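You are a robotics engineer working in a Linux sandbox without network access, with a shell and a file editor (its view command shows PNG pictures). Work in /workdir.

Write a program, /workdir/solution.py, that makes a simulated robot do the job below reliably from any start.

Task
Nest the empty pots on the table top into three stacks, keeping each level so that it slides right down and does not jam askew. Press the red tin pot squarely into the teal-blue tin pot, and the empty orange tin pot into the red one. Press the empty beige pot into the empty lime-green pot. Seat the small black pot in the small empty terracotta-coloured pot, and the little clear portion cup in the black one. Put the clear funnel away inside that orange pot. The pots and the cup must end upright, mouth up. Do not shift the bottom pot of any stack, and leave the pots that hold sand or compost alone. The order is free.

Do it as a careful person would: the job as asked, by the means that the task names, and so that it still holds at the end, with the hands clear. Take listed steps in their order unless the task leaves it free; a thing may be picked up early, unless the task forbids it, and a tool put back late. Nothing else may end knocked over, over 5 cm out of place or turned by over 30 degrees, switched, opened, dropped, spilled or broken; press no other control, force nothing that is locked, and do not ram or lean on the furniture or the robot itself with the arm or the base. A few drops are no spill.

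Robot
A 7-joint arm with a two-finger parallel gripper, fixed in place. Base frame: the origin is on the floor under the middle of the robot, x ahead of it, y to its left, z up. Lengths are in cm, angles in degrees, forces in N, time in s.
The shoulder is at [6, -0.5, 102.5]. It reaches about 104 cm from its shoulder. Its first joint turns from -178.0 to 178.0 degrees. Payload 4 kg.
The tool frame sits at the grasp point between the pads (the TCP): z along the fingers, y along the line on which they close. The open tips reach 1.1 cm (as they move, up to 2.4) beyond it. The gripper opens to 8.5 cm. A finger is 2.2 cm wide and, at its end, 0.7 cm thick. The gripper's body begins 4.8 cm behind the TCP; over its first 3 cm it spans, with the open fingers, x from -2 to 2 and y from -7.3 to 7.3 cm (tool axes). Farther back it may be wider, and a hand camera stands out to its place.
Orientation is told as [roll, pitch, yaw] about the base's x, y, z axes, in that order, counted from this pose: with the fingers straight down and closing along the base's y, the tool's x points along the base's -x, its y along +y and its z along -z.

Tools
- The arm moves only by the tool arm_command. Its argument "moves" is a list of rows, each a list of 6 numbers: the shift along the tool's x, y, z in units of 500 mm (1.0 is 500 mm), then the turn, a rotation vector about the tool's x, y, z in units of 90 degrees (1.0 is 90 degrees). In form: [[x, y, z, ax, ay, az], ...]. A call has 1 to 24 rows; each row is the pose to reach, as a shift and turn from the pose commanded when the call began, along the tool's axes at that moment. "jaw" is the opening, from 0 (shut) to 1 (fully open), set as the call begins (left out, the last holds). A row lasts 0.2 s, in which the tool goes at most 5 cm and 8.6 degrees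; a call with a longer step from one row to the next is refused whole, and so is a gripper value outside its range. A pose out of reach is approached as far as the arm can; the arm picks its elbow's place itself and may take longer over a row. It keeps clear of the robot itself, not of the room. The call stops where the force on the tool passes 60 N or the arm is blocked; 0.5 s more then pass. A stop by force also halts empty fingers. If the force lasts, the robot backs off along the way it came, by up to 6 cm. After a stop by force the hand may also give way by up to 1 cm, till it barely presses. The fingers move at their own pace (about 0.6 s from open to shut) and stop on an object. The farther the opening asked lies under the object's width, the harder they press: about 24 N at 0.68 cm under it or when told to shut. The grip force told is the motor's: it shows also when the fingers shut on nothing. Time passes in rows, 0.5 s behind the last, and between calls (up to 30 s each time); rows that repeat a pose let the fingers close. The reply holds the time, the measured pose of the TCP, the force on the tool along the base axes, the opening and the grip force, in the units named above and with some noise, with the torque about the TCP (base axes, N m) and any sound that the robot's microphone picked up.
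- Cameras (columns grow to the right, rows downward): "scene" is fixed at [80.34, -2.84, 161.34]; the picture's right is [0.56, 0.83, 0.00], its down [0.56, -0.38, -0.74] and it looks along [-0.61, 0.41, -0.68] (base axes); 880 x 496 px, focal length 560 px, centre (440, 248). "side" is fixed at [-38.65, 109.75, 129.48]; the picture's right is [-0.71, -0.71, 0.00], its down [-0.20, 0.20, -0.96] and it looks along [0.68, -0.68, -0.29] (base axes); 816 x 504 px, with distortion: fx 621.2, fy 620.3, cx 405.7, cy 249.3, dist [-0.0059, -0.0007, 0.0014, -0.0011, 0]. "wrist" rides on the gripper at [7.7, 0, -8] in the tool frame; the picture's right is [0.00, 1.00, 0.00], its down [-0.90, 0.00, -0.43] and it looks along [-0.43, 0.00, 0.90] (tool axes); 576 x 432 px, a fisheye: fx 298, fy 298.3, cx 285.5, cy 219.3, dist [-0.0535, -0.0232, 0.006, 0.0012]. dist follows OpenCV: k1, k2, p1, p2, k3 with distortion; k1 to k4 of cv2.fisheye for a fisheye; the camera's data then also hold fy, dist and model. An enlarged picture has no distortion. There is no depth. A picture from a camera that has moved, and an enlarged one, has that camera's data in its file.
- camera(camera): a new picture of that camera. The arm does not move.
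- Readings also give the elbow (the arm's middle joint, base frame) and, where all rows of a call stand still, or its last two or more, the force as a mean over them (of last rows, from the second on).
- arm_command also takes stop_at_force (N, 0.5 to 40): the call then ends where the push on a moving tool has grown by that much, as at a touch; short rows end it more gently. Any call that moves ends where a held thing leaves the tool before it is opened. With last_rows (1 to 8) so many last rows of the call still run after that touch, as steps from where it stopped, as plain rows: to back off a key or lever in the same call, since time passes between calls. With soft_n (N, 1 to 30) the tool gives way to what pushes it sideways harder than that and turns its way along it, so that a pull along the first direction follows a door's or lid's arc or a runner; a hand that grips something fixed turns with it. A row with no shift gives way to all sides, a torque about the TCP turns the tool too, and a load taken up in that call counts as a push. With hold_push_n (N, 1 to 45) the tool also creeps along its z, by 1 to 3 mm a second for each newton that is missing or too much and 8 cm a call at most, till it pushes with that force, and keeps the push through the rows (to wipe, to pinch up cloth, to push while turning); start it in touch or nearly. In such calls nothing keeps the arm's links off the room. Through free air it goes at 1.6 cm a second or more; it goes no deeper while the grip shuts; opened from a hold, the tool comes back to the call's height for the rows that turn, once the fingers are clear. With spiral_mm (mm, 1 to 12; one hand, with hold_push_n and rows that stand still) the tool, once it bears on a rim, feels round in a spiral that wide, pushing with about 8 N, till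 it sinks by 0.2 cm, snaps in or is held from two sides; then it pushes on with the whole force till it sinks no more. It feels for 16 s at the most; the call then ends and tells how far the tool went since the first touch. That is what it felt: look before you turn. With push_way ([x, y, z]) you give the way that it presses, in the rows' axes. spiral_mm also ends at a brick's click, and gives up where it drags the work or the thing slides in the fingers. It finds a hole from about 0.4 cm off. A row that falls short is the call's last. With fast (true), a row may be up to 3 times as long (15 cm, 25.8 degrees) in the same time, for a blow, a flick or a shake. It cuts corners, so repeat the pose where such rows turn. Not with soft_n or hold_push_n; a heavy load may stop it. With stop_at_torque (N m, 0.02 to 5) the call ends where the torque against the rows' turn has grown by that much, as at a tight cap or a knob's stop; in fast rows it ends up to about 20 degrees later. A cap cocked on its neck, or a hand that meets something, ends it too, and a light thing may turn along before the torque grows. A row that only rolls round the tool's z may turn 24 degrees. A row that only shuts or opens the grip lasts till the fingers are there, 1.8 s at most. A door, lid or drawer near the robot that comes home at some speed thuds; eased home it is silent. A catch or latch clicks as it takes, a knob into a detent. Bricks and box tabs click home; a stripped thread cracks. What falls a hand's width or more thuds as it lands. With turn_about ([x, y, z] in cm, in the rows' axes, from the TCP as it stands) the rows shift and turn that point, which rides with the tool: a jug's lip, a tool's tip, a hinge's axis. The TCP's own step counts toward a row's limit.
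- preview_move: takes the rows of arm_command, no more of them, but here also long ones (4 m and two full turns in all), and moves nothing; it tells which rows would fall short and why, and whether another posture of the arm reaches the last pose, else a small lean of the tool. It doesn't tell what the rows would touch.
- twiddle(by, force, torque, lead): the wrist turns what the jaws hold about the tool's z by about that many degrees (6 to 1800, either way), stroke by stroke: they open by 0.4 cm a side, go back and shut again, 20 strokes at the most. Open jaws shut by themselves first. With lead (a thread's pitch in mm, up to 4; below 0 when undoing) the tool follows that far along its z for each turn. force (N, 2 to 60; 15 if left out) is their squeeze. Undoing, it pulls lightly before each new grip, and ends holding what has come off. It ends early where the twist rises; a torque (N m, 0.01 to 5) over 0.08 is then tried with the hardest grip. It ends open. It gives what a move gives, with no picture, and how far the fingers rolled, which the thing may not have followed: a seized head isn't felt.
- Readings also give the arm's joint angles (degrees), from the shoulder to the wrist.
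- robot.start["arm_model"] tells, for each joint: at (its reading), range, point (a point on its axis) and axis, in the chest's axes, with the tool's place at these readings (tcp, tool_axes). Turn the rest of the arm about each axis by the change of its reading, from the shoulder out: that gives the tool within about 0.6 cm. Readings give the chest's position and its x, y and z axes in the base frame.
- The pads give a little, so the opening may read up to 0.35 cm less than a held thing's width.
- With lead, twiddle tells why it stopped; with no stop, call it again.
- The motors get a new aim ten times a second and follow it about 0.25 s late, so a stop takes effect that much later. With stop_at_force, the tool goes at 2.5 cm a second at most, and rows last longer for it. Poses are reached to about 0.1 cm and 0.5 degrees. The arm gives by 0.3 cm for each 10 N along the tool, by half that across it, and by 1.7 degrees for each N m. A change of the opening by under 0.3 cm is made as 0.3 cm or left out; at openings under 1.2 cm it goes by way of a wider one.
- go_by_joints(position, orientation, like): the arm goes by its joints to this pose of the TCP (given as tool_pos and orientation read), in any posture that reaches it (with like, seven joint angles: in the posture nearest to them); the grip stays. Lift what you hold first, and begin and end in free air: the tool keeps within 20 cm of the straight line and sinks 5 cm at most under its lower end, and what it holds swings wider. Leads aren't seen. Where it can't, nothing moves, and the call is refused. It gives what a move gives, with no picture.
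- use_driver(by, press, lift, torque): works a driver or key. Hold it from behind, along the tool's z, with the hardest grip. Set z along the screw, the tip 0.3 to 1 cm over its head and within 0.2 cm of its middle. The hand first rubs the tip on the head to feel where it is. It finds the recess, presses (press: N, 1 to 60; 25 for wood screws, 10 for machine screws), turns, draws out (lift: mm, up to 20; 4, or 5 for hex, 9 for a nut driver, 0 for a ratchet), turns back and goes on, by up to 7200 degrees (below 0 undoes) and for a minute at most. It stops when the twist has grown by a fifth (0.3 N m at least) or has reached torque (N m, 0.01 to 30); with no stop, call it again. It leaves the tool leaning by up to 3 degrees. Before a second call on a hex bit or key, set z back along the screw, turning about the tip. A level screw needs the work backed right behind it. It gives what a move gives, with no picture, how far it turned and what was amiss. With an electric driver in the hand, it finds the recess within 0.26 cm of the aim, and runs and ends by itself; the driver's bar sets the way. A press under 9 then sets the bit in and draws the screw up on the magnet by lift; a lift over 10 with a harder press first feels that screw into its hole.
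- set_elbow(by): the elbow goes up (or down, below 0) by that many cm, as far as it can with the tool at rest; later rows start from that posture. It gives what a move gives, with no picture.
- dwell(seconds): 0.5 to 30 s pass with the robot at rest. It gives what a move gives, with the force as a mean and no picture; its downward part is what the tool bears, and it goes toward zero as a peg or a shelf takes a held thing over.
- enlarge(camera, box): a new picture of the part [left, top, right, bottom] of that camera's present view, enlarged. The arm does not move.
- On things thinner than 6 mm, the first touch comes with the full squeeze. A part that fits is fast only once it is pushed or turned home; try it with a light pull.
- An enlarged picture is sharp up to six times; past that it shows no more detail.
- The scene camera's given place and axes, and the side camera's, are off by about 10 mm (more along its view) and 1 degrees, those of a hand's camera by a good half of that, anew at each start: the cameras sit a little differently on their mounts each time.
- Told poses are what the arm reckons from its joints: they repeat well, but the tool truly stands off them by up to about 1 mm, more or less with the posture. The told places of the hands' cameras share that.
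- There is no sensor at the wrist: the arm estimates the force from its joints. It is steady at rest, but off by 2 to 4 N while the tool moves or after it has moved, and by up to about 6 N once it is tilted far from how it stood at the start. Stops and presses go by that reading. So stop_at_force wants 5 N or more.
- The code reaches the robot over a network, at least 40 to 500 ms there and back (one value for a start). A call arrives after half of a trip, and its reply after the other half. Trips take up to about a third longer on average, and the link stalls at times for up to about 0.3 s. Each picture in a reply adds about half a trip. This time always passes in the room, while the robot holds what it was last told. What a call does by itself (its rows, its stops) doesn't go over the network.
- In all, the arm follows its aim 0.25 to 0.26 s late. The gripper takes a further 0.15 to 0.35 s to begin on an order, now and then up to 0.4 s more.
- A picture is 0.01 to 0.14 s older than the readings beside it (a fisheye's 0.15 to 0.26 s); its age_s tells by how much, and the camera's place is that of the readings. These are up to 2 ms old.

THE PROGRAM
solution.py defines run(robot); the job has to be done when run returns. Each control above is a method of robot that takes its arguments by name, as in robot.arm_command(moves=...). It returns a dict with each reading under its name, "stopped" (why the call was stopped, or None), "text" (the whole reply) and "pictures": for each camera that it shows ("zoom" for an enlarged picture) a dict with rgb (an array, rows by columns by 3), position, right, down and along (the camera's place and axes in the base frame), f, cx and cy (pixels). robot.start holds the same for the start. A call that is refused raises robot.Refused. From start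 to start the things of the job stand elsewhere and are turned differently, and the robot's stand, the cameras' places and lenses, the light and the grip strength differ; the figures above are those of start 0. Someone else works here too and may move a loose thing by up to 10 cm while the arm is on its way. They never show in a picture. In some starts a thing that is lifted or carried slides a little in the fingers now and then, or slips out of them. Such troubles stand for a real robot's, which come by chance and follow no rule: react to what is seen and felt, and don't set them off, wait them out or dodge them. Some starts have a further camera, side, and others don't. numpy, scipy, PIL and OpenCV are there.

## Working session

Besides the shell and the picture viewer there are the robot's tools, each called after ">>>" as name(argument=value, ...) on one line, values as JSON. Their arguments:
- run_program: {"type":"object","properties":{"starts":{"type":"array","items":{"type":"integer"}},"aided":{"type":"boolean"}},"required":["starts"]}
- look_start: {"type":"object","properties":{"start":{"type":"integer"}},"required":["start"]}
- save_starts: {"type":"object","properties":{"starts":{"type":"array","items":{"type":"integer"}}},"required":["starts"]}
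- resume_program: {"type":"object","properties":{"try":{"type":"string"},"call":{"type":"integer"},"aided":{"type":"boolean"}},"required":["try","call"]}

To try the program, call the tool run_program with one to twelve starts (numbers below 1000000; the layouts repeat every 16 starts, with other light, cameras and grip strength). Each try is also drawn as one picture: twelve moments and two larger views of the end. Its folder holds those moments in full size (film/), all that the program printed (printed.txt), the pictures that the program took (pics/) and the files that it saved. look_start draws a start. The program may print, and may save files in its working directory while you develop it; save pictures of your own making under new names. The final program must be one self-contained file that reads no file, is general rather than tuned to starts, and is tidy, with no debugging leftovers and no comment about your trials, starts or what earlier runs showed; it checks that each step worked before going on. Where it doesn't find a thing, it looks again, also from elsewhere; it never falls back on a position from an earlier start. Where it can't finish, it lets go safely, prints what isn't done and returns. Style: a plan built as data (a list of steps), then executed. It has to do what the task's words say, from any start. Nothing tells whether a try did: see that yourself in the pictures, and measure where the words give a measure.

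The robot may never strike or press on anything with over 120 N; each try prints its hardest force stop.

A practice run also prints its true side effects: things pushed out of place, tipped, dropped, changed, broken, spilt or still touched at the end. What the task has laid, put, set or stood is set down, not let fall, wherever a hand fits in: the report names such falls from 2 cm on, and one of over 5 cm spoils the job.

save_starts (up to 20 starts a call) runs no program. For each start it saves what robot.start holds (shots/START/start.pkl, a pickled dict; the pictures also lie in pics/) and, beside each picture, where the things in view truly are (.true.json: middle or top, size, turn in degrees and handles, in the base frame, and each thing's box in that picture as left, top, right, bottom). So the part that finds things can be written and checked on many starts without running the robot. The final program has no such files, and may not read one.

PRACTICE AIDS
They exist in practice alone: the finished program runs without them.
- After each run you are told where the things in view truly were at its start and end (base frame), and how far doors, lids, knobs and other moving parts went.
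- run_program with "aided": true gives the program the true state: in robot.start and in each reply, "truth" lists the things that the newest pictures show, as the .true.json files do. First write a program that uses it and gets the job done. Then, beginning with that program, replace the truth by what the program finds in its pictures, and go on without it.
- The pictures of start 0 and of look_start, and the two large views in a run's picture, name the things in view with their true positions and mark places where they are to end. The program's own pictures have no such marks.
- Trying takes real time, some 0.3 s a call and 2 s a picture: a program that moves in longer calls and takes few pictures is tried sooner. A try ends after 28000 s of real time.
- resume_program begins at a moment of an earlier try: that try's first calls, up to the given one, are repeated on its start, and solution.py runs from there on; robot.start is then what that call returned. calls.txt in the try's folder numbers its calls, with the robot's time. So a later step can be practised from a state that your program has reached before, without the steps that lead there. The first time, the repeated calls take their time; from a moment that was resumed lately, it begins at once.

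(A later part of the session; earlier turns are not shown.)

```bash
cd /workdir && cat src/50_job.py
```

```text
# -------------------------------------------------------------------- the job

# How far each thing's mouth stands over that of the pot it belongs in, when it is right down.
RISE = {"red": 3.9, "orange": 2.2, "beige": 2.2, "black": 2.3, "cup": -1.7, "funnel": -13.0}
LIFT = 7.0
STANDING_LEAN = 33.0    # let go at this lean, the funnel settles on its mouth
ROUNDS, ATTEMPTS = 2, 4


@dataclass(frozen=True)
class Handling:
    """A way to hold a thing."""
    grips: list             # (tool pose in the thing's frame, cost)
    free: float             # the opening on the way in and out
    holding: float          # the opening that is asked for to hold it
    hover: float            # from how far back the fingers go straight in
    leans: tuple = (0,)     # at which the thing may be put down


def pinching(name, depth):
    grips = [(rim_pinch(SHAPES[name], depth, flip, lean), (lean / 15) ** 2)
             for flip in (1, -1) for lean in (0, -12, 12, -22, 22)]
    return Handling(grips, 2.4 if SHAPES[name].radius > 5 else 2.0, 0.0, depth + 1.6)


# The fingers are too thick for the gap between the cup and its pot, so they spread inside it.
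IN_THE_CUP = Handling([(centred_grip(-1.8, lean, roll), abs(lean) / 20 + abs(roll) / 10)
                       for lean in range(-24, 25, 4) for roll in (0, -5, 5)],
                      0.0, 2.5, 6.5, (0, -5, 5, -10, 10))
ACROSS_THE_FUNNEL = Handling([(lying_grip(0.45, 1.1, 6, lean), abs(lean - 24) / 15)
                              for lean in range(12, 37, 6)], 7.6, 5.0, 7.0)
# Where there is no room for that, one of these takes the funnel out into the open.
MAKESHIFTS = (
    Handling([(lying_grip(0.45, 1.1, 6, lean, roll, flip), abs(lean) / 30 + abs(roll) / 15)
              for lean in range(-24, 37, 12) for roll in (0, -12, 12) for flip in (1, -1)], 7.2, 5.0, 7.0),
    Handling([(lying_grip(5.6, 0.8 - abs(lean) / 70, 0.9, lean, roll, flip), abs(lean) / 30 + abs(roll) / 15)
              for lean in range(-20, 41, 10) for roll in (0, -10, 10) for flip in (1, -1)], 2.4, 0.0, 7.0))
BY_THE_SPOUT = Handling([(centred_grip(FUNNEL_LENGTH - 1.8, lean), abs(lean) / 4)
                         for lean in (0, -7, 7, -14, 14)], 3.0, 0.0, 5.0)


@dataclass(frozen=True)
class Step:
    text: str
    action: Callable
    check: Callable
    thing: str
    target: str
    force: float = 0.0


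class Job:
    """The actions and checks that the plan is made of."""

    def __init__(self, robot):
        self.arm = Arm(robot)
        self.world = World(robot, self.arm)
        self.handling = None
        self.taken_at = None

    # ---- choosing poses

    def best_pose(self, poses, scores, purpose):
        scores = scores - abs(twist(self.arm.pose, poses)) / 250
        if scores.max() == -math.inf:
            raise StepFailed("the hand has no room " + purpose)
        return poses[scores.argmax()]

    def seat(self, step):
        return make_pose(origin(self.world.poses[step.target]) + RISE[step.thing] * UP)

    def drop(self, step):
        """The way down from over the target's rim to the seat."""
        return (SHAPES[step.thing].height if step.thing in SHAPES else 0) + 1.5 - RISE[step.thing]

    def put_poses(self, step, handling, hold):
        """The tool's poses that seat the thing when it is held like this, with their scores."""
        seats = all_round(self.seat(step))
        poses = np.concatenate([seats @ leaning(lean) @ inv(hold) for lean in handling.leans])
        room = self.world.workroom(min(handling.free, 2.0) + handling.holding, step.thing, step.target)
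        costs = np.repeat(np.abs(handling.leans) / 6, len(seats))
        return poses, room.comfort(poses, moved(poses, self.drop(step) * UP)) - costs

    def pick_pose(self, step, handling):
        """The tool's pose for taking the thing such that it can be seated too."""
        room = self.world.workroom(max(handling.free, handling.holding), step.thing)
        places = all_round(self.world.poses[step.thing])
        poses, scores = [], []
        for grip, cost in handling.grips:
            picks = places @ grip
            poses.append(picks)
            scores.append(room.comfort(picks, backed_off(picks, handling.hover), moved(picks, LIFT * UP))
                          + self.put_poses(step, handling, inv(grip))[1].max() - cost)
        return self.best_pose(np.concatenate(poses), np.concatenate(scores), "to take it")

    def press_pose(self, step, handling):
        """The tool's pose for pressing on the rim, on its high side if it stands askew."""
        place = self.world.poses[step.thing]
        poses = np.concatenate([all_round(make_pose(origin(place))) @ grip for grip, _ in handling.grips])
        costs = np.repeat([cost for _, cost in handling.grips], len(poses) // len(handling.grips))
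        higher = -(origin(poses) - origin(place))[:, :2] @ place[:2, 2]
        poses = moved(poses, higher[:, None] * UP)
        room = self.world.workroom(handling.free, step.thing)
        scores = room.comfort(poses, backed_off(poses, handling.hover)) - costs + 5 * higher
        return self.best_pose(poses, scores, "to press it")

    def funnel_picks(self, handling):
        """The tool's poses for taking the lying funnel, with their scores."""
        poses = np.array([self.world.poses["funnel"] @ grip for grip, _ in handling.grips])
        room = Room(self.world.cylinders(skip=["funnel"]), -math.inf, handling.free)
        scores = room.comfort(poses, backed_off(poses, handling.hover), moved(poses, LIFT * UP))
        return poses, scores - [cost for _, cost in handling.grips]

    def table_pose(self, bare, attitude, next_grips):
        """The tool's pose that sets the funnel down on bare table where one of the next grips fits.

        The funnel's attitude and the next grips are given for a funnel at the base's origin.
        """
        world, (chart, space) = self.world, bare
        room = Room(world.cylinders(), -math.inf, ACROSS_THE_FUNNEL.free)
        all_poses, scores = [np.eye(4)[None]], [[-math.inf]]
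        for cell in chart.peaks(space, 4, 4.5, 16):
            spots = all_round(make_pose((*chart.xy[cell], 0)))
            poses = spots @ attitude @ inv(world.hold)
            centres = transform(poses, room.spheres[:, :3])
            clear = (np.maximum(centres[..., 2] - world.table - CLUTTER_HEIGHT, chart.read(space, centres))
                     - room.spheres[:, 3]).min(1)
            later = np.max([room.comfort(spots @ grip, backed_off(spots @ grip, LIFT))
                            for grip in next_grips], 0)
            all_poses.append(poses)
            scores.append(room.comfort(poses, backed_off(poses, LIFT), moved(poses, LIFT * UP))
                          + later + np.minimum(clear, 2.0) + min(space[cell], 9) / 2)
        return self.best_pose(np.concatenate(all_poses), np.concatenate(scores), "to set it down")

    # ---- handling

    def hover_over(self, name, handling, choose):
        """Go to just short of the grip that choose() gives; gives that grip in the thing's frame."""
        arm, world = self.arm, self.world
        for again in (False, True, True, True):
            expected = world.place(name)
            grip = inv(expected) @ choose()
            arm.travel(backed_off(expected @ grip, handling.hover), world.room())
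            seen = world.track(name, [world.look()])
            if not seen and not again:
                world.lost.add(name)
            elif np.less(pose_gap(expected, world.poses[name]), (1.5, 15)).all():
                return grip
        raise StepFailed("it does not stay in its place")

    def grasp(self, name, handling, choose):
        arm, world = self.arm, self.world
        self.handling = handling
        arm.set_jaw(handling.free)
        grip = self.hover_over(name, handling, choose)
        expected = world.poses[name]
        arm.go(backed_off(expected @ grip, handling.hover - 0.4))
        if arm.feel(expected @ grip):
            raise StepFailed("the fingers met something on the way in")
        if name in POTS:
            seen = world.track(name, [world.look()])
            if not seen or pose_gap(expected, world.poses[name])[0] > 0.8:
                raise StepFailed("it is not between the fingers")
        arm.set_jaw(handling.holding)
        self.check_grip()
        return grip

    def check_grip(self):
        """A grip from outside shows in the opening; one from inside does not."""
        squeezes = self.handling.holding < self.handling.free
        if squeezes and self.arm.opening < self.handling.holding + 0.12:
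            raise StepFailed("the fingers are empty")

    def take(self, name, handling, choose):
        arm, world = self.arm, self.world
        world.hold = inv(self.grasp(name, handling, choose))
        world.held = name
        self.taken_at = arm.pose
        arm.go(moved(arm.pose, LIFT * UP), 1.0)
        self.check_grip()
        if name in POTS:
            world.measure_held(world.look())

    def sees_target(self, step):
        """Find the target's rim from over it, or else from a little aside."""
        arm, world = self.arm, self.world
        over, room = arm.pose, world.room()
        asides = np.array([moved(over, 7 * heading(side) + 2 * UP) for side in range(0, 360, 72)])
        for pose in [over] + list(asides[room.comfort(asides) > 0]):
            if pose is not over:
                arm.travel(pose, room)
            view = world.look()
            if step.thing in POTS:
                world.measure_held(view)
            view.hide(world.held_points())
            if world.track(step.target, [view]):
                return True
        world.lost.add(step.target)
        return False

    def carry_to(self, step):
        """Bring the thing over its target, level; gives the tool's pose that seats it."""
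        arm, world = self.arm, self.world
        for _ in range(3):
            expected = origin(self.seat(step))
            goal = self.best_pose(*self.put_poses(step, self.handling, world.hold), "to put it in")
            arm.travel(moved(goal, self.drop(step) * UP), world.room())
            self.check_grip()
            if not self.sees_target(step):
                raise StepFailed(f"the {NAMES[step.target]} is not where it was")
            if level_distance(expected, origin(self.seat(step))) < 1.5:
                axes = (goal @ world.hold)[:3, :3]
                if step.thing in POTS:
                    axes = rotation_onto(axes[:, 2], UP) @ axes
                goal = make_pose(origin(self.seat(step)), axes) @ inv(world.hold)
                over = moved(goal, self.drop(step) * UP)
                if pose_gap(arm.pose, over)[0] > 3:
                    arm.travel(over, world.room())
                else:
                    arm.go(over)
                return goal
        raise StepFailed(f"the {NAMES[step.target]} does not stay in its place")

    def lower(self, goal, leeway):
        """Feel the way down to the goal, which must be reached within the leeway."""
        self.arm.feel(goal)
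        self.check_grip()
        if self.arm.pose[2, 3] > goal[2, 3] + leeway:
            raise StepFailed("it does not slide down")

    def let_go(self, opening, retreat):
        self.arm.set_jaw(opening)
        self.world.held = None
        self.arm.go(backed_off(self.arm.pose, retreat), 1.0)

    def leave_in(self, step, opening, retreat):
        self.world.poses[step.thing] = self.seat(step)
        self.let_go(opening, retreat)

    # ---- actions

    def is_nested(self, step):
        """Find the thing and its target; tells whether they stand at one place."""
        world = self.world
        world.place(step.target)
        pose = world.place(step.thing)
        nested = step.target in world.stack(step.thing)
        if nested and not world.is_raised(step.thing, pose):
            world.poses[step.thing] = self.seat(step)
        return nested

    def nest(self, step):
        """Carry a pot into its target and press it home; if it is in already, press it again."""
        if self.is_nested(step):
            handling = pinching(step.thing, 1.4)
            self.grasp(step.thing, handling, lambda: self.press_pose(step, handling))
        else:
            # The outer finger has to stay above the target's rim.
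            handling = pinching(step.thing, min(RISE[step.thing] - 0.4, 3.0))
            self.take(step.thing, handling, lambda: self.pick_pose(step, handling))
            self.lower(self.carry_to(step), 1.5)
        self.arm.press_down(step.force)
        self.leave_in(step, 1.8, handling.hover + 1.5)

    def seat_cup(self, step):
        """Carry the cup into its pot; if it is in already, take hold of it there and seat it."""
        if self.is_nested(step):
            self.grasp("cup", IN_THE_CUP, lambda: self.press_pose(step, IN_THE_CUP))
            self.arm.feel(moved(self.arm.pose, -0.5 * UP))
        else:
            self.take("cup", IN_THE_CUP, lambda: self.pick_pose(step, IN_THE_CUP))
            self.lower(moved(self.carry_to(step), -0.3 * UP), 1.2)
        self.leave_in(step, IN_THE_CUP.free, LIFT)

    def right_funnel(self):
        """Stand the lying funnel on its mouth, or else lay it where there is room for that."""
        arm, world = self.arm, self.world
        bare = world.bare_table()
        handling = next((way for way in (ACROSS_THE_FUNNEL, *MAKESHIFTS)
                         if self.funnel_picks(way)[1].max() > -math.inf), ACROSS_THE_FUNNEL)
        self.take("funnel", handling, lambda: self.best_pose(*self.funnel_picks(handling), "to take it"))
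        if handling is ACROSS_THE_FUNNEL:
            height = world.table + FUNNEL_PROFILE[0][1] * sin(STANDING_LEAN)
            attitude = moved(leaning(STANDING_LEAN), height * UP)
            grips = all_round(world.resting("funnel", (0, 0)))[::9] @ BY_THE_SPOUT.grips[0][0]
        else:
            attitude = world.lying_funnel(0)
            grips = [attitude @ ACROSS_THE_FUNNEL.grips[2][0]]
        goal = self.table_pose(bare, attitude, grips)
        arm.travel(moved(goal, LIFT * UP), world.room())
        self.lower(goal, 1.5)
        pose = world.held_pose()
        if tilt(pose) < 45:
            pose = world.resting("funnel", transform(pose, -1.6 * UP))
        world.poses["funnel"] = pose
        self.let_go(handling.free, LIFT)
        world.lost.add("funnel")

    def put_funnel_away(self, step):
        if self.is_nested(step):
            return
        for _ in range(2):
            if tilt(self.world.place("funnel")) > 45:
                self.right_funnel()

        def choose():
            if tilt(self.world.poses["funnel"]) > 45:
                raise StepFailed("it does not stand")
            return self.pick_pose(step, BY_THE_SPOUT)

        self.take("funnel", BY_THE_SPOUT, choose)
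        self.lower(moved(self.carry_to(step), -0.2 * UP), 1.5)
        self.leave_in(step, 1.6, self.drop(step) - 2)

    # ---- checks

    def is_in(self, step):
        return self.world.find_within(step.thing, step.target, self.seat(step))

    def is_right_down(self, step):
        if not self.is_in(step):
            return False
        pose = self.world.poses[step.thing]
        return pose[2, 3] < self.seat(step)[2, 3] + 1.0 and tilt(pose) < 5

    # ---- running the plan

    def put_back(self):
        """Set the thing down where it was taken, or else straight below."""
        arm, world = self.arm, self.world
        try:
            rim = max((pose[2, 3] for name, pose in world.poses.items() if name != world.held
                       and level_distance(origin(pose), origin(world.held_pose())) < 8), default=0)
            arm.go(moved(arm.pose, max(rim + 1.5 - world.held_points()[:, 2].min(), 0) * UP), 1.0)
            arm.travel(moved(self.taken_at, LIFT * UP), world.room())
            arm.feel(self.taken_at)
        except StepFailed:
            arm.feel(moved(arm.pose, (world.table + 0.3 - world.held_points()[:, 2].min()) * UP))

    def back_away(self):
        """Open the fingers and draw them back until the hand is clear."""
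        arm, world = self.arm, self.world
        arm.set_jaw(min(self.handling.free, arm.opening + 1.5))
        for _ in range(4):
            farther, room = backed_off(arm.pose, 4), world.room()
            if room.margins(arm.pose)[0] > 1 or room.margins(farther)[1] < 0:
                break
            arm.go(farther, 1.0)

    def recover(self, step):
        """After a failed attempt: set down what is held and draw the hand back."""
        world = self.world
        self.arm.rest(1.0)
        if world.held:
            with contextlib.suppress(StepFailed):
                self.check_grip()
                self.put_back()
            world.poses[world.held] = world.resting(world.held, origin(world.held_pose()))
            world.held = None
        if self.handling:
            world.lost.add(step.thing)
            with contextlib.suppress(StepFailed):
                self.back_away()

    def carry_out(self, step):
        """Do a step and check it, as often as need be; tells whether it is done."""
        for _ in range(ATTEMPTS):
            self.handling = None
            try:
                if step.thing in self.world.lost:
                    self.world.place(step.target)
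                    self.is_in(step)        # it may have dropped into its target
                step.action(self, step)
                if step.check(self, step):
                    return True
                raise StepFailed("it is not seen to be done")
            except StepFailed as failure:
                print(f"{step.text}: {failure}")
                self.recover(step)
        return False

    def withdraw(self):
        """Take the hand up and away from everything."""
        arm, world = self.arm, self.world
        out = azimuth(origin(arm.pose) - SHOULDER)
        poses = all_round(make_pose(around_robot(36, out, world.table + 36), HAND_DOWN))
        with contextlib.suppress(StepFailed):
            arm.travel(self.best_pose(poses, world.room().comfort(poses), "to withdraw"), world.room())


PLAN = [
    Step("press the red pot into the teal-blue one", Job.nest, Job.is_right_down, "red", "teal", 18),
    Step("press the orange pot into the red one", Job.nest, Job.is_right_down, "orange", "red", 18),
    Step("press the beige pot into the lime-green one", Job.nest, Job.is_right_down, "beige", "lime", 18),
    Step("seat the black pot in the terracotta one", Job.nest, Job.is_right_down, "black", "terracotta", 12),
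    Step("seat the cup in the black pot", Job.seat_cup, Job.is_in, "cup", "black"),
    Step("put the funnel away in the orange pot", Job.put_funnel_away, Job.is_in, "funnel", "orange"),
]


def run(robot):
    job = Job(robot)
    try:
        job.world.survey()
    except StepFailed as failure:
        print(f"Nothing is done: {failure}")
        return
    undone = list(PLAN)
    for step in PLAN * ROUNDS:
        waits = any(other.thing == step.target for other in undone)
        if step in undone and not waits and job.carry_out(step):
            undone.remove(step)
    job.withdraw()
    print("Not done: " + "; ".join(step.text for step in undone) if undone else "All steps are done.")
```

```bash
cd /workdir && cat src/30_vision.py
```

```text
# ------------------------------------------------------------------ pictures

def hand_hulls(opening):
    """Corner points, in the tool frame, of the parts of the hand that hide things."""
    half, tip = opening / 2, tip_reach(opening)
    finger = [(half - 0.2, tip + 0.2), (half + 1.6, tip + 0.2), (half - 0.2, tip - 4.5),
              (half + 1.6, tip - 4.5)]
    linkage = [(half - 0.2, tip - 3.6), (half + 3.2, tip - 3.8), (7.3, -6.0), (0.3, -6.8)]
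    parts = [(1.25, finger), (1.9, linkage), (3.0, [(0, -6.2), (4.5, -6.2), (0, -7), (4.5, -7)])]
    return [np.array([(x, side * y, z) for x in (-width, width) for y, z in corners])
            for width, corners in parts for side in (-1, 1)]


def sample(image, uv):
    """The image's values at these pixels; zero outside it."""
    flat = uv.reshape(-1, 2).astype(np.float32)
    padded = np.pad(flat, ((0, -len(flat) % 512), (0, 0))).reshape(-1, 512, 2)
    values = cv2.remap(image, padded, None, cv2.INTER_LINEAR)
    return values.reshape((-1,) + image.shape[2:])[:len(flat)].reshape(uv.shape[:-1] + image.shape[2:])


def slopes(image):
    return [cv2.Sobel(image, cv2.CV_32F, *order, scale=1 / 8) for order in ((1, 0), (0, 1))]


def edge_field(image):
    """Colour edges as (strength squared, and that times the cosine and sine of twice their normal)."""
    gx, gy = slopes(image)
    xx, yy, xy = (cv2.transform(product, np.ones((1, 3))) for product in (gx * gx, gy * gy, gx * gy))
    return cv2.merge([xx + yy, xx - yy, 2 * xy])


class View:
    """A picture with its camera."""

    def __init__(self, picture):
        u, _, vt = np.linalg.svd(np.array([picture[k] for k in ("right", "down", "along")], float).T)
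        self.told = self.pose = make_pose(picture["position"], u @ vt)
        self.focal = np.array([picture["f"], picture.get("fy", picture["f"])])
        self.centre = np.array([picture["cx"], picture["cy"]])
        self.fisheye = picture["dist"] if picture.get("model") == "fisheye" else None
        self.rgb = picture["rgb"]
        self.lab = cv2.cvtColor(self.rgb / np.float32(255), cv2.COLOR_RGB2Lab)
        self.clear = np.pad(np.ones(np.array(self.rgb.shape[:2]) - 6, np.float32), 3)
        if self.fisheye is not None:
            rows, columns = np.indices(self.clear.shape)
            self.clear *= np.hypot(columns - self.centre[0], rows - self.centre[1]) < self.focal[0]

    @property
    def eye(self):
        return self.pose[:3, 3]

    def project(self, points, camera=None):
        camera = self.pose if camera is None else camera
        q = (points - camera[:3, 3]) @ camera[:3, :3]
        if self.fisheye is None:
            return q[..., :2] / np.maximum(q[..., 2:], 0.1) * self.focal + self.centre
        r = np.maximum(np.hypot(q[..., 0], q[..., 1]), 1e-9)
        angle = np.minimum(np.arctan2(r, q[..., 2]), 1.4)
        bent = angle * np.polyval([*self.fisheye[::-1], 1], angle ** 2)
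        return q[..., :2] * (bent / r)[..., None] * self.focal + self.centre

    def hide(self, points):
        """Leave out the part of the picture that a body with these corner points covers."""
        pixels = np.clip(self.project(points), -5000, 5000).astype(np.int32)
        hull = cv2.convexHull(pixels)
        cv2.fillConvexPoly(self.clear, hull, 0)
        cv2.polylines(self.clear, [hull], True, 0, 7)

    def pixels_per_cm(self, point):
        return self.focal[0] / norm(point - self.eye)

    def coloured(self, name):
        """1 where the picture has this thing's colour."""
        low, high = np.array(COLOURS[name], float).T
        hsv = cv2.cvtColor(cv2.blur(self.rgb / np.float32(255), (3, 3)), cv2.COLOR_RGB2HSV)
        inside = [cv2.inRange(hsv, low + (turn, 0, 0), high + (turn, 0, 0)) for turn in (0, 360)]
        return np.any(inside, 0).astype(np.float32)

    def pale(self):
        """1 where clear plastic can show: on the pale table, but not in its glare."""
        light, a, b = cv2.split(cv2.blur(self.lab, (3, 3)))
        return self.clear * ((25 < light) & (light < 96) & (abs(a) < 14) & (abs(b - 7) < 20))

    @functools.lru_cache(10)
    def blurred(self, blur):
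        """The picture's edge field and its yellowness, at this blur (pixels)."""
        return (edge_field(cv2.GaussianBlur(self.lab, None, blur)) * blur,
                cv2.GaussianBlur(self.lab[..., 2], None, 1.3 * blur))

    def edges(self, uv, normals, blur):
        """The colour's slope across and along lines with these normals."""
        field = sample(self.blurred(blur)[0], uv)
        nx, ny = normals[..., 0], normals[..., 1]
        turned_part = field[..., 1] * (nx * nx - ny * ny) + field[..., 2] * 2 * nx * ny
        return (np.sqrt(np.maximum(field[..., 0] + sign * turned_part, 0) / 2) for sign in (1, -1))

    def yellows(self, uv, directions, blur):
        """Whether the picture gets yellower this way, as it does on leaving clear plastic."""
        yellow = self.blurred(blur)[1]
        return sample(yellow, uv + directions) > sample(yellow, uv - directions)


# ------------------------------------------------- finding things on a level

class Chart:
    """A square of the table, drawn from straight above."""

    def __init__(self, middle, half, cell):
        self.cell = cell
        steps = np.arange(-half, half + cell / 2, cell)
        self.xy = np.dstack(np.meshgrid(middle[0] + steps, middle[1] + steps))

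    def _cast(self, view, height):
        """For the cells at this height: their pixels, how well they are seen, and their colours."""
        points = np.dstack([self.xy, np.full(self.xy.shape[:2], height)])
        uv = view.project(points).astype(np.float32)
        rays = view.eye - points
        steep = np.maximum(rays[..., 2], 0) ** 2 / (rays ** 2).sum(2)
        seen = cv2.erode(cv2.remap(view.clear, uv, None, cv2.INTER_NEAREST), None) * steep
        blur = max(0.6, 0.35 * self.cell * view.focal[0] / max(view.eye[2] - height, 5))
        lab = cv2.remap(cv2.GaussianBlur(view.lab, None, blur), uv, None, cv2.INTER_LINEAR)
        return uv, seen.astype(np.float32), lab

    def rings(self, views, name, radius, height, spread=0.3):
        """For each cell, from 0 to 1: how much it looks like the middle of this thing's rim."""
        total = 0
        for view in views:
            uv, seen, lab = self._cast(view, height)
            field = edge_field(lab)
            colour = cv2.remap(view.coloured(name), uv, None, cv2.INTER_LINEAR)
            layers = np.dstack([np.ones_like(seen), field[..., 1:] / (field[..., :1] + 4), colour])
            total = total + layers * seen[..., None]
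        seen, way_cos, way_sin, colour = cv2.split(total)
        reach = math.ceil((radius + 2 * spread) / self.cell)
        y, x = np.mgrid[-reach:reach + 1, -reach:reach + 1] * self.cell
        r, angle = np.hypot(x, y), 2 * np.arctan2(y, x)
        ring, disc = np.exp(-0.5 * ((r - radius) / spread) ** 2), r < 0.85 * radius

        def mean(image, kernel, signs=1):
            return cv2.filter2D(image, -1, kernel * signs / kernel.sum(), borderType=cv2.BORDER_CONSTANT)

        edge = mean(way_cos, ring, np.cos(angle)) + mean(way_sin, ring, np.sin(angle))
        filled = mean(colour, disc) / (mean(seen, disc) + 0.05)
        return np.maximum(edge, 0) / (mean(seen, ring) + 0.15) * filled

    def _yellowing(self, views, height):
        """The direction in which the pale table gets yellower, as it does beside clear plastic."""
        total = weight = 0
        for view in views:
            uv, seen, lab = self._cast(view, height)
            seen *= (seen > 0.2) * cv2.remap(view.pale, uv, None, cv2.INTER_LINEAR)
            slope = np.dstack(slopes(lab[..., 2]))
            total = total + slope / (norm(slope, axis=2, keepdims=True) + 0.5) * seen[..., None]
            weight = weight + seen
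        return total / (weight[..., None] + 1)

    def funnels(self, views, poses, table):
        """For each lying pose about the base's origin and each cell: how well the funnel shows there."""
        levels = table + np.array([0.2, 0.9, 1.7, 2.6])
        fields = [self._yellowing(views, level) for level in levels]
        scores = []
        for pose in poses:
            votes = [np.roll(fields[abs(levels - z).argmin()] @ outward,
                             (-round(y / self.cell), -round(x / self.cell)), (0, 1))
                     for (x, y, z), outward in zip(*funnel_from_above(pose))]
            quarters = np.mean(np.split(np.array(votes), 4), 1)
            scores.append(np.maximum(quarters, 0.01).prod(0) ** 0.25)
        return np.array(scores)

    def free_space(self, views, height):
        """For each cell: its distance from all that hides the bare table, thin sticks included."""
        votes, streaks = np.zeros((2,) + self.xy.shape[:2])
        for view in views:
            _, seen, lab = self._cast(view, height)
            bright = (seen > 0.3) & (lab[..., 0] > 45)
            pale = bright & (np.hypot(lab[..., 1], lab[..., 2]) < 30)
            if pale.any():
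                votes += pale * (norm(lab[..., 1:] - np.median(lab[pale, 1:], 0), axis=2) < 11)
            streak = cv2.morphologyEx(lab[..., 2], cv2.MORPH_TOPHAT, np.ones((5, 5)))
            streaks += bright * (np.minimum(streak, 8) - 4)
        bare = cv2.medianBlur((votes >= 2).astype(np.uint8), 5) * (streaks <= 0)
        return cv2.distanceTransform(np.pad(bare[1:-1, 1:-1], 1), cv2.DIST_L2, 5) * self.cell

    def read(self, image, points):
        return sample(image, (points[..., :2] - self.xy[0, 0]) / self.cell)

    def peaks(self, scores, apart, least, count):
        """The best cells as (row, column), this far apart."""
        scores, found = scores.copy(), []
        while len(found) < count and scores.max() > least:
            row, column = np.unravel_index(scores.argmax(), scores.shape)
            found.append((row, column))
            cv2.circle(scores, (int(column), int(row)), int(apart / self.cell), 0, -1)
        return found


# --------------------------------------------------------- fitting outlines

@dataclass
class Outline:
    """Points of a body that show as edges, in its own frame; a thin band has two edges."""
    points: np.ndarray
    outward: np.ndarray     # across the edge, square to the line of sight
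    tangents: np.ndarray
    half_width: np.ndarray
    weights: np.ndarray     # of the outer and the inner edge

    def __add__(self, other):
        return Outline(*(np.concatenate([getattr(self, k), getattr(other, k)]) for k in vars(self)))


def band_outline(eye, radius, height, width, weights, count=72):
    """A round bead of this width, given by the circle through its middle."""
    angles = np.arange(count) * 360 / count
    points, tangents = heading(angles) * radius + UP * height, heading(angles + 90)
    outward = unit(np.cross(points - eye, tangents)) * math.copysign(1, eye[2] - height)
    return Outline(points, outward, tangents, np.full(count, width / 2), np.ones((count, 2)) * weights)


def side_outline(eye, low, high, count):
    """The two sides of a cone between the circles low and high, each (height, radius)."""
    slope = (high[1] - low[1]) / (high[0] - low[0])
    grazing = (low[1] + slope * (eye[2] - low[0])) / max(math.hypot(eye[0], eye[1]), 1e-6)
    count = count if abs(grazing) < 0.95 else 0
    turn = math.degrees(math.acos(np.clip(grazing, -1, 1)))
    out = heading(azimuth(eye) + np.repeat([turn, -turn], count))
    t = np.tile((np.arange(count) + 0.5) / max(count, 1), 2)[:, None]
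    return Outline(out * (low[1] + t * (high[1] - low[1])) + UP * (low[0] + t * (high[0] - low[0])),
                   unit(out - slope * UP), unit(UP + slope * out), np.zeros(2 * count),
                   np.ones((2 * count, 2)) * (1, 0))


def outline(name, eye):
    """What a camera at this point of the body's frame sees of its edges."""
    if name == "funnel":
        mouth, shoulder, neck, tip = FUNNEL_PROFILE
        return (band_outline(eye, mouth[1] - 0.1, 0.1, 0.2, 0.5, 36)
                + side_outline(eye, shoulder, neck, 10) + side_outline(eye, neck, tip, 8)
                + band_outline(eye, tip[1], tip[0], 0.0, (1, 0), 6))
    shape = SHAPES[name]
    weights = (0.5, 0.5) if name == "cup" else (0.65, 0.35)
    return band_outline(eye, shape.radius - shape.rim / 2, 0.0, shape.rim, weights)


def funnel_from_above(pose):
    """Points along the sides of the lying funnel as it shows from above, and their normals."""
    _, shoulder, neck, tip = FUNNEL_PROFILE
    eye = transform(inv(pose), origin(pose) + 400 * UP)
    line = side_outline(eye, shoulder, neck, 8) + side_outline(eye, neck, tip, 8)
    return transform(pose, line.points), unit(line.outward @ pose[:2, :3].T).astype(np.float32)


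class Trace:
    """A body's outline in a view, for one pose or for many that lie near each other."""

    def __init__(self, view, name, poses, blur):
        poses = np.asarray(poses).reshape(-1, 4, 4)
        middle = poses[len(poses) // 2]
        self.view, self.name = view, name
        self.line = line = outline(name, transform(inv(middle), view.eye))
        self.blur = max(0.7, round(2 * blur * view.pixels_per_cm(origin(middle))) / 2)
        self.uv = view.project(transform(poses, line.points))
        way, outward = ((view.project(transform(middle, line.points + 0.05 * direction))
                         - self.uv[len(poses) // 2]) / 0.05 for direction in (line.tangents, line.outward))
        normals = unit(way)[:, ::-1] * [1, -1]
        scale = (normals * outward).sum(1, keepdims=True)
        self.normals, self.scale = normals * np.sign(scale), np.abs(scale) + 1e-6
        self.visible = sample(view.pale if name == "funnel" else view.clear, self.uv) > 0.99

    def _pixels(self, shift):
        return self.uv + self.normals * self.scale * shift

    def _response(self, shift, measure):
        """A measure of the edges under the outline, when this is moved outward by shift (cm)."""
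        total = 0
        for sign, weights in zip((1, -1), self.line.weights.T):
            uv = self._pixels(shift + sign * self.line.half_width[:, None])
            if self.name == "funnel":
                weights = weights * self.view.yellows(uv, sign * self.normals, self.blur)
            total = total + weights * measure(*self.view.edges(uv, self.normals, self.blur))
        if self.name == "funnel":
            return total
        colour = self.view.coloured(self.name)
        if self.name == "beige":    # its rim is often lit white
            colour = np.maximum(colour, self.view.coloured("cup"))
        return total * (0.3 + 0.7 * sample(colour, self._pixels(shift - 0.25)))

    def agreement(self):
        """For each pose: how many visible points lie on an edge with the right colour inside."""
        agree = self._response(0, lambda across, along: (across - along) / (across + along + 1.0))
        return (agree * self.visible).sum(1)

    def matches(self, reach):
        """The best edges within reach (cm): body points, pixels, normals (in cm) and weights."""
        shifts = np.linspace(-reach, reach, 25)
        strength = self._response(shifts[:, None, None],
                                  lambda across, along: np.sqrt(np.maximum(across - along, 0)))
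        strength *= 1 - 0.3 * (shifts[:, None] / reach) ** 2
        best = np.clip(strength.argmax(0), 1, len(shifts) - 2)
        before, peak, after = (np.take_along_axis(strength, best[None] + k, 0)[0] for k in (-1, 0, 1))
        part = np.clip(0.5 * (after - before) / np.maximum(2 * peak - before - after, 1e-6), -1, 1)
        pixels = self._pixels((shifts[best] + part * (shifts[1] - shifts[0]))[:, None])[0]
        keep = self.visible[0] & (peak >= np.maximum(before, after))
        return (self.line.points[keep], pixels[keep], (self.normals / self.scale)[keep],
                (peak / (peak + 1.5))[keep])


def support(views, name, poses, blur=0.05):
    """For each pose: the share of its visible outline that the views bear out."""
    traces = [Trace(view, name, poses, blur) for view in views]
    doubt = 50 if name == "funnel" else 8      # a few points may agree by chance
    return sum(t.agreement() for t in traces) / (sum(t.visible.sum(1) for t in traces) + doubt)


def best_shift(views, name, pose, half, step):
    """The best level shift of this pose on a grid, as (support, pose)."""
    steps = np.arange(-half, half + step / 2, step)
    poses = np.array([moved(pose, (x, y, 0)) for x in steps for y in steps])
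    scores = support(views, name, poses, step / 3)
    return scores.max(), poses[scores.argmax()]


def best_fit(fits):
    return max(fits, key=lambda fit: fit[0])


def nudged(pose, change):
    """The pose after a shift (cm) along the base's axes and a turn (degrees) about its origin."""
    turn = Rotation.from_rotvec(change[3:], degrees=True).as_matrix()
    return make_pose(pose[:3, 3] + change[:3], turn @ pose[:3, :3])


def fit_outlines(sightings, model, spreads, reaches):
    """Fit parameters, expected within spreads of zero, to the edges of (view, name) sightings.

    model(parameters, view, name) gives the camera's pose and the body's.
    """
    values = np.zeros(len(spreads))
    for reach in reaches:
        found = []
        for view, name in sightings:
            view.pose, pose = model(values, view, name)
            found.append((view, name, *Trace(view, name, pose, reach / 10).matches(reach)))

        def errors(trial):
            parts = [0.06 * trial / spreads]
            for view, name, points, pixels, normals, weights in found:
                camera, pose = model(trial, view, name)
                misses = view.project(transform(pose, points), camera) - pixels
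                parts.append(weights * (misses * normals).sum(1))
            return np.concatenate(parts)

        values = least_squares(errors, values, loss="cauchy", f_scale=reach / 6, x_scale=spreads,
                               max_nfev=12).x
    return values


def refined(views, name, pose, freedom, reach):
    """The pose fitted to the views, as (support, pose); freedom is the spread of each nudge."""
    free = np.flatnonzero(freedom)

    def model(values, view=views[0], _=name):
        return view.pose, nudged(pose, values @ np.eye(6)[free])

    reaches = [r for r in (1.3, 0.8, 0.5, 0.3, 0.2) if r <= reach]
    values = fit_outlines([(view, name) for view in views], model, np.array(freedom)[free], reaches)
    fitted = model(values)[1]
    return support(views, name, fitted)[0], fitted
```

```bash
cd /workdir && cat src/40_world.py
```

```text
# ------------------------------------------------------- what stands where

POTS = [name for name in SHAPES if name != "cup"]
LANDMARKS = ("teal", "red", "lime")
# Each view of the survey: the camera's place and its target, as (distance, azimuth from the
# pots' side of the robot), and the turn of the picture.
SURVEY = (((45, -28), (45, -24), -80), ((61, -30), (61, -24), -35), ((48, -6), (62, -6), -80),
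          ((66, -4), (66, -4), 0), ((51, 0), (41, 0), 0), ((48, 8), (62, 8), 80),
          ((45, 28), (45, 24), 80), ((61, 30), (61, 24), 35), ((64, 16), (66, 16), 0))
SURVEY_HEIGHT = 45.0
REACH = 88.0            # from the shoulder; the hand cannot work at things farther out
STRAY = 13.0            # how far from its last place a thing is sought first


def enough_support(name):
    return {"cup": 0.22, "funnel": 0.16}.get(name, 0.3)


class World:
    """The table, the terrariums and the things of the job, as the wrist camera finds them.

    A pot's pose is that of its mouth's middle.  The funnel's z runs from its mouth to its spout.
    """

    def __init__(self, robot, arm):
        self.robot, self.arm = robot, arm
        self.camera = inv(arm.pose) @ View(robot.start["pictures"]["wrist"]).told
        self.mount = np.eye(4)      # how the camera truly sits, against what is told
        self.table = self.middle = None
        self.overview = []
        self.jars = []
        self.poses = {}
        self.sweeps = 0
        self.lost = set()           # things that may not be where they were last seen
        self.held = self.hold = None    # the thing in the hand, and its pose in the tool frame

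    # ---- the model

    def resting(self, name, xy):
        """The pose of a thing that stands on the table here."""
        return make_pose((xy[0], xy[1], self.table + (SHAPES[name].height if name in SHAPES else 0)))

    def lying_funnel(self, yaw):
        """The pose of the funnel on its side, with its cone over the base's origin."""
        axis = heading(yaw) * cos(FUNNEL_REST) - UP * sin(FUNNEL_REST)
        return make_pose((self.table + 2.37) * UP - 1.6 * axis, tool_axes(heading(yaw + 90), axis))

    def centre(self, name):
        return transform(self.poses[name], 2.5 * UP * (name == "funnel"))

    def held_pose(self):
        return self.arm.pose @ self.hold

    def held_points(self):
        """Points on the surface of the thing in the hand."""
        return transform(self.held_pose(), body_spheres(self.held)[:, :3])

    def is_raised(self, name, pose):
        return tilt(pose) < 45 and pose[2, 3] > self.resting(name, (0, 0))[2, 3] + 1

    def stack(self, name):
        """This thing and all that is nested with it."""
        return [other for other in self.poses if other == name or
                (other != self.held and level_distance(self.centre(other), self.centre(name)) < 2.5)]

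    def update(self, name, pose):
        """Note where a thing is; a stack moves as a whole."""
        if self.is_raised(name, pose) and level_distance(origin(pose), origin(self.poses[name])) > 1.5:
            for member in self.stack(name):
                self.poses[member][:2, 3] = pose[:2, 3]
        self.poses[name] = pose
        self.lost.discard(name)

    def cylinders(self, skip=()):
        found = [(x, y, radius, self.table + height) for x, y in self.jars for radius, height in JAR_PROFILE]
        for name, pose in self.poses.items():
            if name in skip or name == self.held:
                continue
            if name in SHAPES:
                radius, top = SHAPES[name].radius, pose[2, 3]
            else:
                radius, top = 4.0, pose[2, 3] + max(3.0, FUNNEL_LENGTH * pose[2, 2])
            found.append((*self.centre(name)[:2], radius + (10 if name in self.lost else 0), top))
        return found

    def room(self):
        """The room for travelling, with what the hand holds."""
        load = placed(self.hold, body_spheres(self.held)) if self.held else None
        return Room(self.cylinders(), self.table + CLUTTER_HEIGHT, self.arm.opening, load)

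    def workroom(self, opening, *names):
        """The room for the bare hand while it works at these things."""
        skip = [member for name in names for member in self.stack(name)]
        return Room(self.cylinders(skip), self.table, opening)

    # ---- taking pictures

    def look(self):
        self.arm.rest()
        view = View(self.robot.camera(camera="wrist")["pictures"]["wrist"])
        view.pose = view.told @ self.mount
        for hull in hand_hulls(self.arm.opening):
            view.hide(transform(self.arm.pose, hull))
        return view

    def sight(self, eye, target, spin):
        """The tool's pose with the camera at eye, the target above the fingers and its top toward spin."""
        along = unit(target - eye)
        right = unit(np.cross(along, heading(spin)))
        along = rotation(right, -8) @ along
        return make_pose(eye, np.stack([right, np.cross(along, right), along], 1)) @ inv(self.camera)

    def look_from(self, poses, scores, room):
        """A view from the best of these poses that the arm gets to; None if there is none."""
        scores = scores + room.comfort(poses)
        for best in np.argsort(-scores)[:4]:
            if scores[best] > -math.inf:
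                with contextlib.suppress(StepFailed):
                    self.arm.travel(poses[best], room)
                    return self.look()
        return None

    def look_down(self, eye, target, spin, room):
        """A view from high up, turned as near to spin as the arm allows; None if there is none."""
        parts = np.linspace(0, 1, 6)
        poses = np.array([self.sight(eye, target, azimuth(eye - SHOULDER) + spin * part) for part in parts])
        return self.look_from(poses, 5 * parts, room)

    def look_at(self, target, earlier=(), slant=0):
        """A close, free view of a point, about this far off the vertical and unlike the earlier ones."""
        screens = Room([c for c in self.cylinders(skip=self.lost) if level_distance(c, target) > 2.5], 0, 0)
        around = target + 2.5 * heading(np.arange(0, 360, 60))
        ways = [UP] + [UP * cos(off) + heading(side) * sin(off)
                       for off in (18, 36, 48) for side in range(0, 360, 30)]
        poses, costs = [], []
        for way, distance in itertools.product(ways, (24, 31, 39)):
            eye = target + distance * way
            hidden = (screens.distance(np.linspace(around, [eye] * 6, 20)[1:], 0).min(0) < 0).mean()
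            alike = sum(max(0, 20 + slant - angle_between(way, view.eye - target)) for view in earlier)
            cost = distance / 6 + abs(angle_between(way, UP) - slant) / 12 + alike / 8 + 15 * hidden
            for spin in range(0, 360, 30):
                poses.append(self.sight(eye, target, spin))
                costs.append(cost)
        poses = np.array(poses)
        view = self.look_from(poses, -abs(twist(self.arm.pose, poses)) / 150 - costs, self.room())
        if view is None:
            raise StepFailed("there is no place to look from")
        return view

    # ---- the first survey

    def survey(self):
        """Find the table, the pots and the terrariums, and calibrate the camera."""
        self.find_table()
        self.sweep()
        self.table = self.level(self.overview, self.middle, self.table + np.arange(-3, 3.1))[1]
        for name in POTS:
            for pose in self.candidates(name, self.overview, self.resting(name, self.middle), 55, 1):
                self.poses[name] = pose
        self.calibrate(self.overview)
        self.find_jars()
        close = []
        for name in ("red", "orange", "teal"):
            for _ in range(2 * (name in self.poses)):
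                close.append(self.look_at(origin(self.poses[name]), close, slant=36))
        self.calibrate(self.overview + close)
        self.find_jars()

    def level(self, views, middle, tables):
        """Of these heights for the table, the one at which the bright pots show best."""
        chart = Chart(middle, 45, 0.45)
        results = []
        for table in tables:
            maps = [chart.rings(views, name, SHAPES[name].radius, table + SHAPES[name].height, 0.4)
                    for name in LANDMARKS]
            scores = [scores.max() for scores in maps]
            places = [chart.xy.reshape(-1, 2)[scores.argmax()] for scores in maps]
            results.append((sorted(scores)[1], table, np.average(places, 0, np.add(scores, 1e-6) ** 4),
                            sum(scores)))
        return max(results, key=lambda result: result[3])[:3]

    def find_table(self):
        """Look round at the height of the start until the bright pots are in view."""
        start = origin(self.arm.pose)
        room = Room([], start[2] - 4, FULL_OPENING)
        views = []
        self.arm.unfold()
        for turn in (0, -40, 40, -80, 80):
            angle = azimuth(start - SHOULDER) + turn
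            target = around_robot(52, angle, start[2] - 25)
            views += filter(None, [self.look_down(around_robot(54, angle, start[2] + 14), target, 0, room)])
            if len(views) > 1:
                score, self.table, self.middle = self.level(views, target, start[2] - np.arange(24, 46, 1.5))
                if score > 0.35:
                    return
        raise StepFailed("the pots are not to be seen")

    def sweep(self):
        """Renew the overview of the table from above the terrariums, each time from other places."""
        side = azimuth(self.middle - SHOULDER[:2]) + (0, 4, -4)[self.sweeps % 3]
        self.sweeps += 1
        floor = self.table + (CLUTTER_HEIGHT if self.jars else JAR_PROFILE[-1][1] + 2)
        room = Room(self.cylinders(), floor, self.arm.opening)
        views = [self.look_down(around_robot(eye[0], side + eye[1], self.table + SURVEY_HEIGHT),
                                around_robot(target[0], side + target[1], self.table + 3), spin, room)
                 for eye, target, spin in SURVEY]
        self.overview = [view for view in views if view]
        if not self.overview:
            raise StepFailed("there is no place to look from")

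    def calibrate(self, views):
        """Fit the camera's mount, the table's height and the pots' places to the rims seen."""
        names = list(self.poses)
        sightings = [(view, name) for view in views for name in names
                     if Trace(view, name, self.poses[name], 0.1).visible.mean() > 0.5
                     and angle_between(view.eye - origin(self.poses[name]), UP) < 45]
        mount = functools.lru_cache(1)(lambda *change: self.mount @ nudged(np.eye(4), np.array(change)))

        def model(values, view, name):
            shift = values[7:].reshape(-1, 2)[names.index(name)]
            return view.told @ mount(*values[:6]), moved(self.poses[name], (*shift, values[6]))

        spreads = np.array([0.5, 0.5, 1.0] + [0.6] * 3 + [2.0] + [1.0, 1.0] * len(names))
        values = fit_outlines(sightings, model, spreads, (1.6, 1.0, 0.6, 0.35, 0.25))
        self.poses = {name: model(values, views[0], name)[1] for name in names}
        self.mount, self.table = mount(*values[:6]), self.table + values[6]
        for view in views:
            view.pose = view.told @ self.mount

    def find_jars(self):
        chart = Chart(self.middle, 66, 0.3)
        scores = chart.rings(self.overview, "terrarium", 11.15, self.table + 7, 0.35)
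        self.jars = [chart.xy[cell] for cell in chart.peaks(scores, 18, 0.12, 6)]

    # ---- finding a thing

    def is_free(self, name, xy):
        """For each of these places: whether it is within reach and not taken by another thing."""
        free = norm(xy - SHOULDER[:2], axis=-1) < REACH
        for x, y, radius, _ in self.cylinders(skip={name} | self.lost):
            free &= norm(xy - (x, y), axis=-1) > radius + 1
        return free

    def candidates(self, name, views, near, half, count=3):
        """The thing's likeliest poses in a square about this pose and at its height, the best first."""
        chart = Chart(origin(near), half, 0.3)
        if name == "funnel":
            ways = [self.lying_funnel(yaw) for yaw in range(0, 360, 10)]
            scores = chart.funnels(views, ways, self.table)
        else:
            ways = [make_pose(near[2, 3] * UP)]
            scores = chart.rings(views, name, SHAPES[name].radius - 0.1, near[2, 3])[None]
        if not self.is_raised(name, near):
            scores *= self.is_free(name, chart.xy)
        for row, column in chart.peaks(scores.max(0), 4, 0.1, count):
            yield moved(ways[scores[:, row, column].argmax()], (*chart.xy[row, column], 0))
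        if name == "funnel":    # standing on its mouth, it shows only by its whole outline
            tiles = Chart(origin(near), 5.2 * round(half / 5.2 - 0.5), 5.2).xy.reshape(-1, 2)
            fits = [best_shift(views, name, self.resting(name, xy), 2.6, 0.4) for xy in tiles]
            fits.sort(key=lambda fit: -fit[0])
            yield from [pose for _, pose in fits if self.is_free(name, origin(pose)[:2])][:count]

    def match(self, name, views, pose, half=1.0):
        """The thing's best pose near this one, at the same height, as (support, pose)."""
        pose = best_shift(views, name, pose, half, 0.2)[1]
        if tilt(pose) > 45:
            return refined(views, name, pose, (0.5, 0.5, 0, 0, 0, 8), 0.5)
        fit = refined(views, name, pose, (0.5, 0.5, 0, 0, 0, 0), 0.3)
        if name == "funnel" and len(views) > 1:     # it may stand askew on a stick
            askew = refined(views, name, pose, (0.5, 0.5, 0.2, 4, 4, 0), 0.8)
            return best_fit([fit, (askew[0] - 0.05, askew[1])])
        return fit

    def search(self, name, views, near):
        """The same for a thing that may have strayed."""
        fits = [self.match(name, views, near)]
        if fits[0][0] < 1.4 * enough_support(name) and (name in POTS or len(views) > 1):
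            fits += [self.match(name, views, pose) for pose in self.candidates(name, views, near, STRAY)]
        return best_fit(fits)

    def track(self, name, views):
        """Update a thing's pose if the views show it at or near its last place."""
        score, pose = self.search(name, views, self.poses[name])
        if score >= enough_support(name):
            self.update(name, pose)
        return score >= enough_support(name)

    def inspect(self, name):
        """Look at the thing's last place from several sides until it is found there or nearby."""
        views = []
        slant, count = (45, 4) if name == "funnel" else (0, 3)    # from straight above the table glares
        with contextlib.suppress(StepFailed):
            for _ in range(count):
                views.append(self.look_at(self.centre(name), views, slant))
                if (name in POTS or len(views) > 1) and self.track(name, views):
                    return True
        return False

    def seek(self, name):
        """Inspect the places that the overview suggests for a thing."""
        known = dict(self.poses)
        for pose in self.candidates(name, self.overview, self.resting(name, self.middle), 55):
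            self.poses[name] = pose
            if self.inspect(name):
                return True
        self.poses = known
        return False

    def locate(self, name):
        """Find a thing afresh: near its last place, else anywhere."""
        if self.inspect(name) if name in self.poses else self.seek(name):
            return
        self.sweep()
        if not self.seek(name):
            raise StepFailed(f"the {NAMES[name]} is not to be seen")

    def place(self, name):
        """The thing's pose; it is looked for first if that is in doubt."""
        if name in self.lost or name not in self.poses:
            self.locate(name)
        return self.poses[name].copy()

    def measure_held(self, view):
        """Update how the pot lies in the hand; it may have slid or swung."""
        changes = np.array(list(itertools.product(np.arange(-0.3, 1.7, 0.1), np.arange(-8, 8.1),
                                                  np.arange(-0.3, 0.31, 0.1))))
        holds = np.array([moved(leaning(swing), (side, 0, slide)) @ self.hold
                          for slide, swing, side in changes])
        scores = support([view], self.held, self.arm.pose @ holds) - np.abs(changes) @ (0.02, 0.008, 0.1)
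        if scores.max() >= enough_support(self.held):
            self.hold = holds[scores.argmax()]

    def fit_nested(self, name, views, seat):
        """The fit of a pot that may stand over its seat and askew; none if it is on the table."""
        near = self.search(name, views, seat)[1]
        near = best_fit(best_shift(views, name, moved(near, rise * UP), 0.75, 0.25)
                        for rise in np.arange(-0.6, 3, 0.3))[1]
        score, pose = best_fit(refined(views, name, near, (0.4, 0.4, 0.5, 3, 3, 0), r) for r in (0.3, 0.8))
        beside = self.search(name, views, self.resting(name, origin(seat)))[0]
        return score * (score > beside), pose

    def find_within(self, name, target, seat):
        """Look into the target; tells whether the thing is there, and notes its pose."""
        if name in POTS:
            views = [self.look_at(origin(seat), slant=36)]
            views.append(self.look_at(origin(seat), views, slant=36))
            score, pose = self.fit_nested(name, views, seat)
        elif name == "cup":
            score, pose = self.match(name, [self.look_at(self.centre(target))], seat, 1.6)
        else:       # the funnel shows pale against the pot's bottom, however it lies
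            view = self.look_at(self.centre(target))
            bottom = np.vstack([origin(seat) + r * heading(np.arange(0, 360, 10)) for r in (1, 2, 2.6, 3.2)])
            score, pose = sample(view.coloured(name), view.project(bottom)).mean(), seat
        found = score >= enough_support(name)
        if found:
            self.poses[name] = seat
            self.update(name, pose)
        else:
            self.lost.add(name)
            if self.is_raised(name, self.poses[name]):
                self.poses[name] = self.resting(name, self.centre(name))
        return found

    def bare_table(self):
        """A chart, and for each of its cells how much bare table there is around it."""
        self.sweep()
        chart = Chart(self.middle, 45, 0.3)
        return chart, chart.free_space(self.overview, self.table)
```

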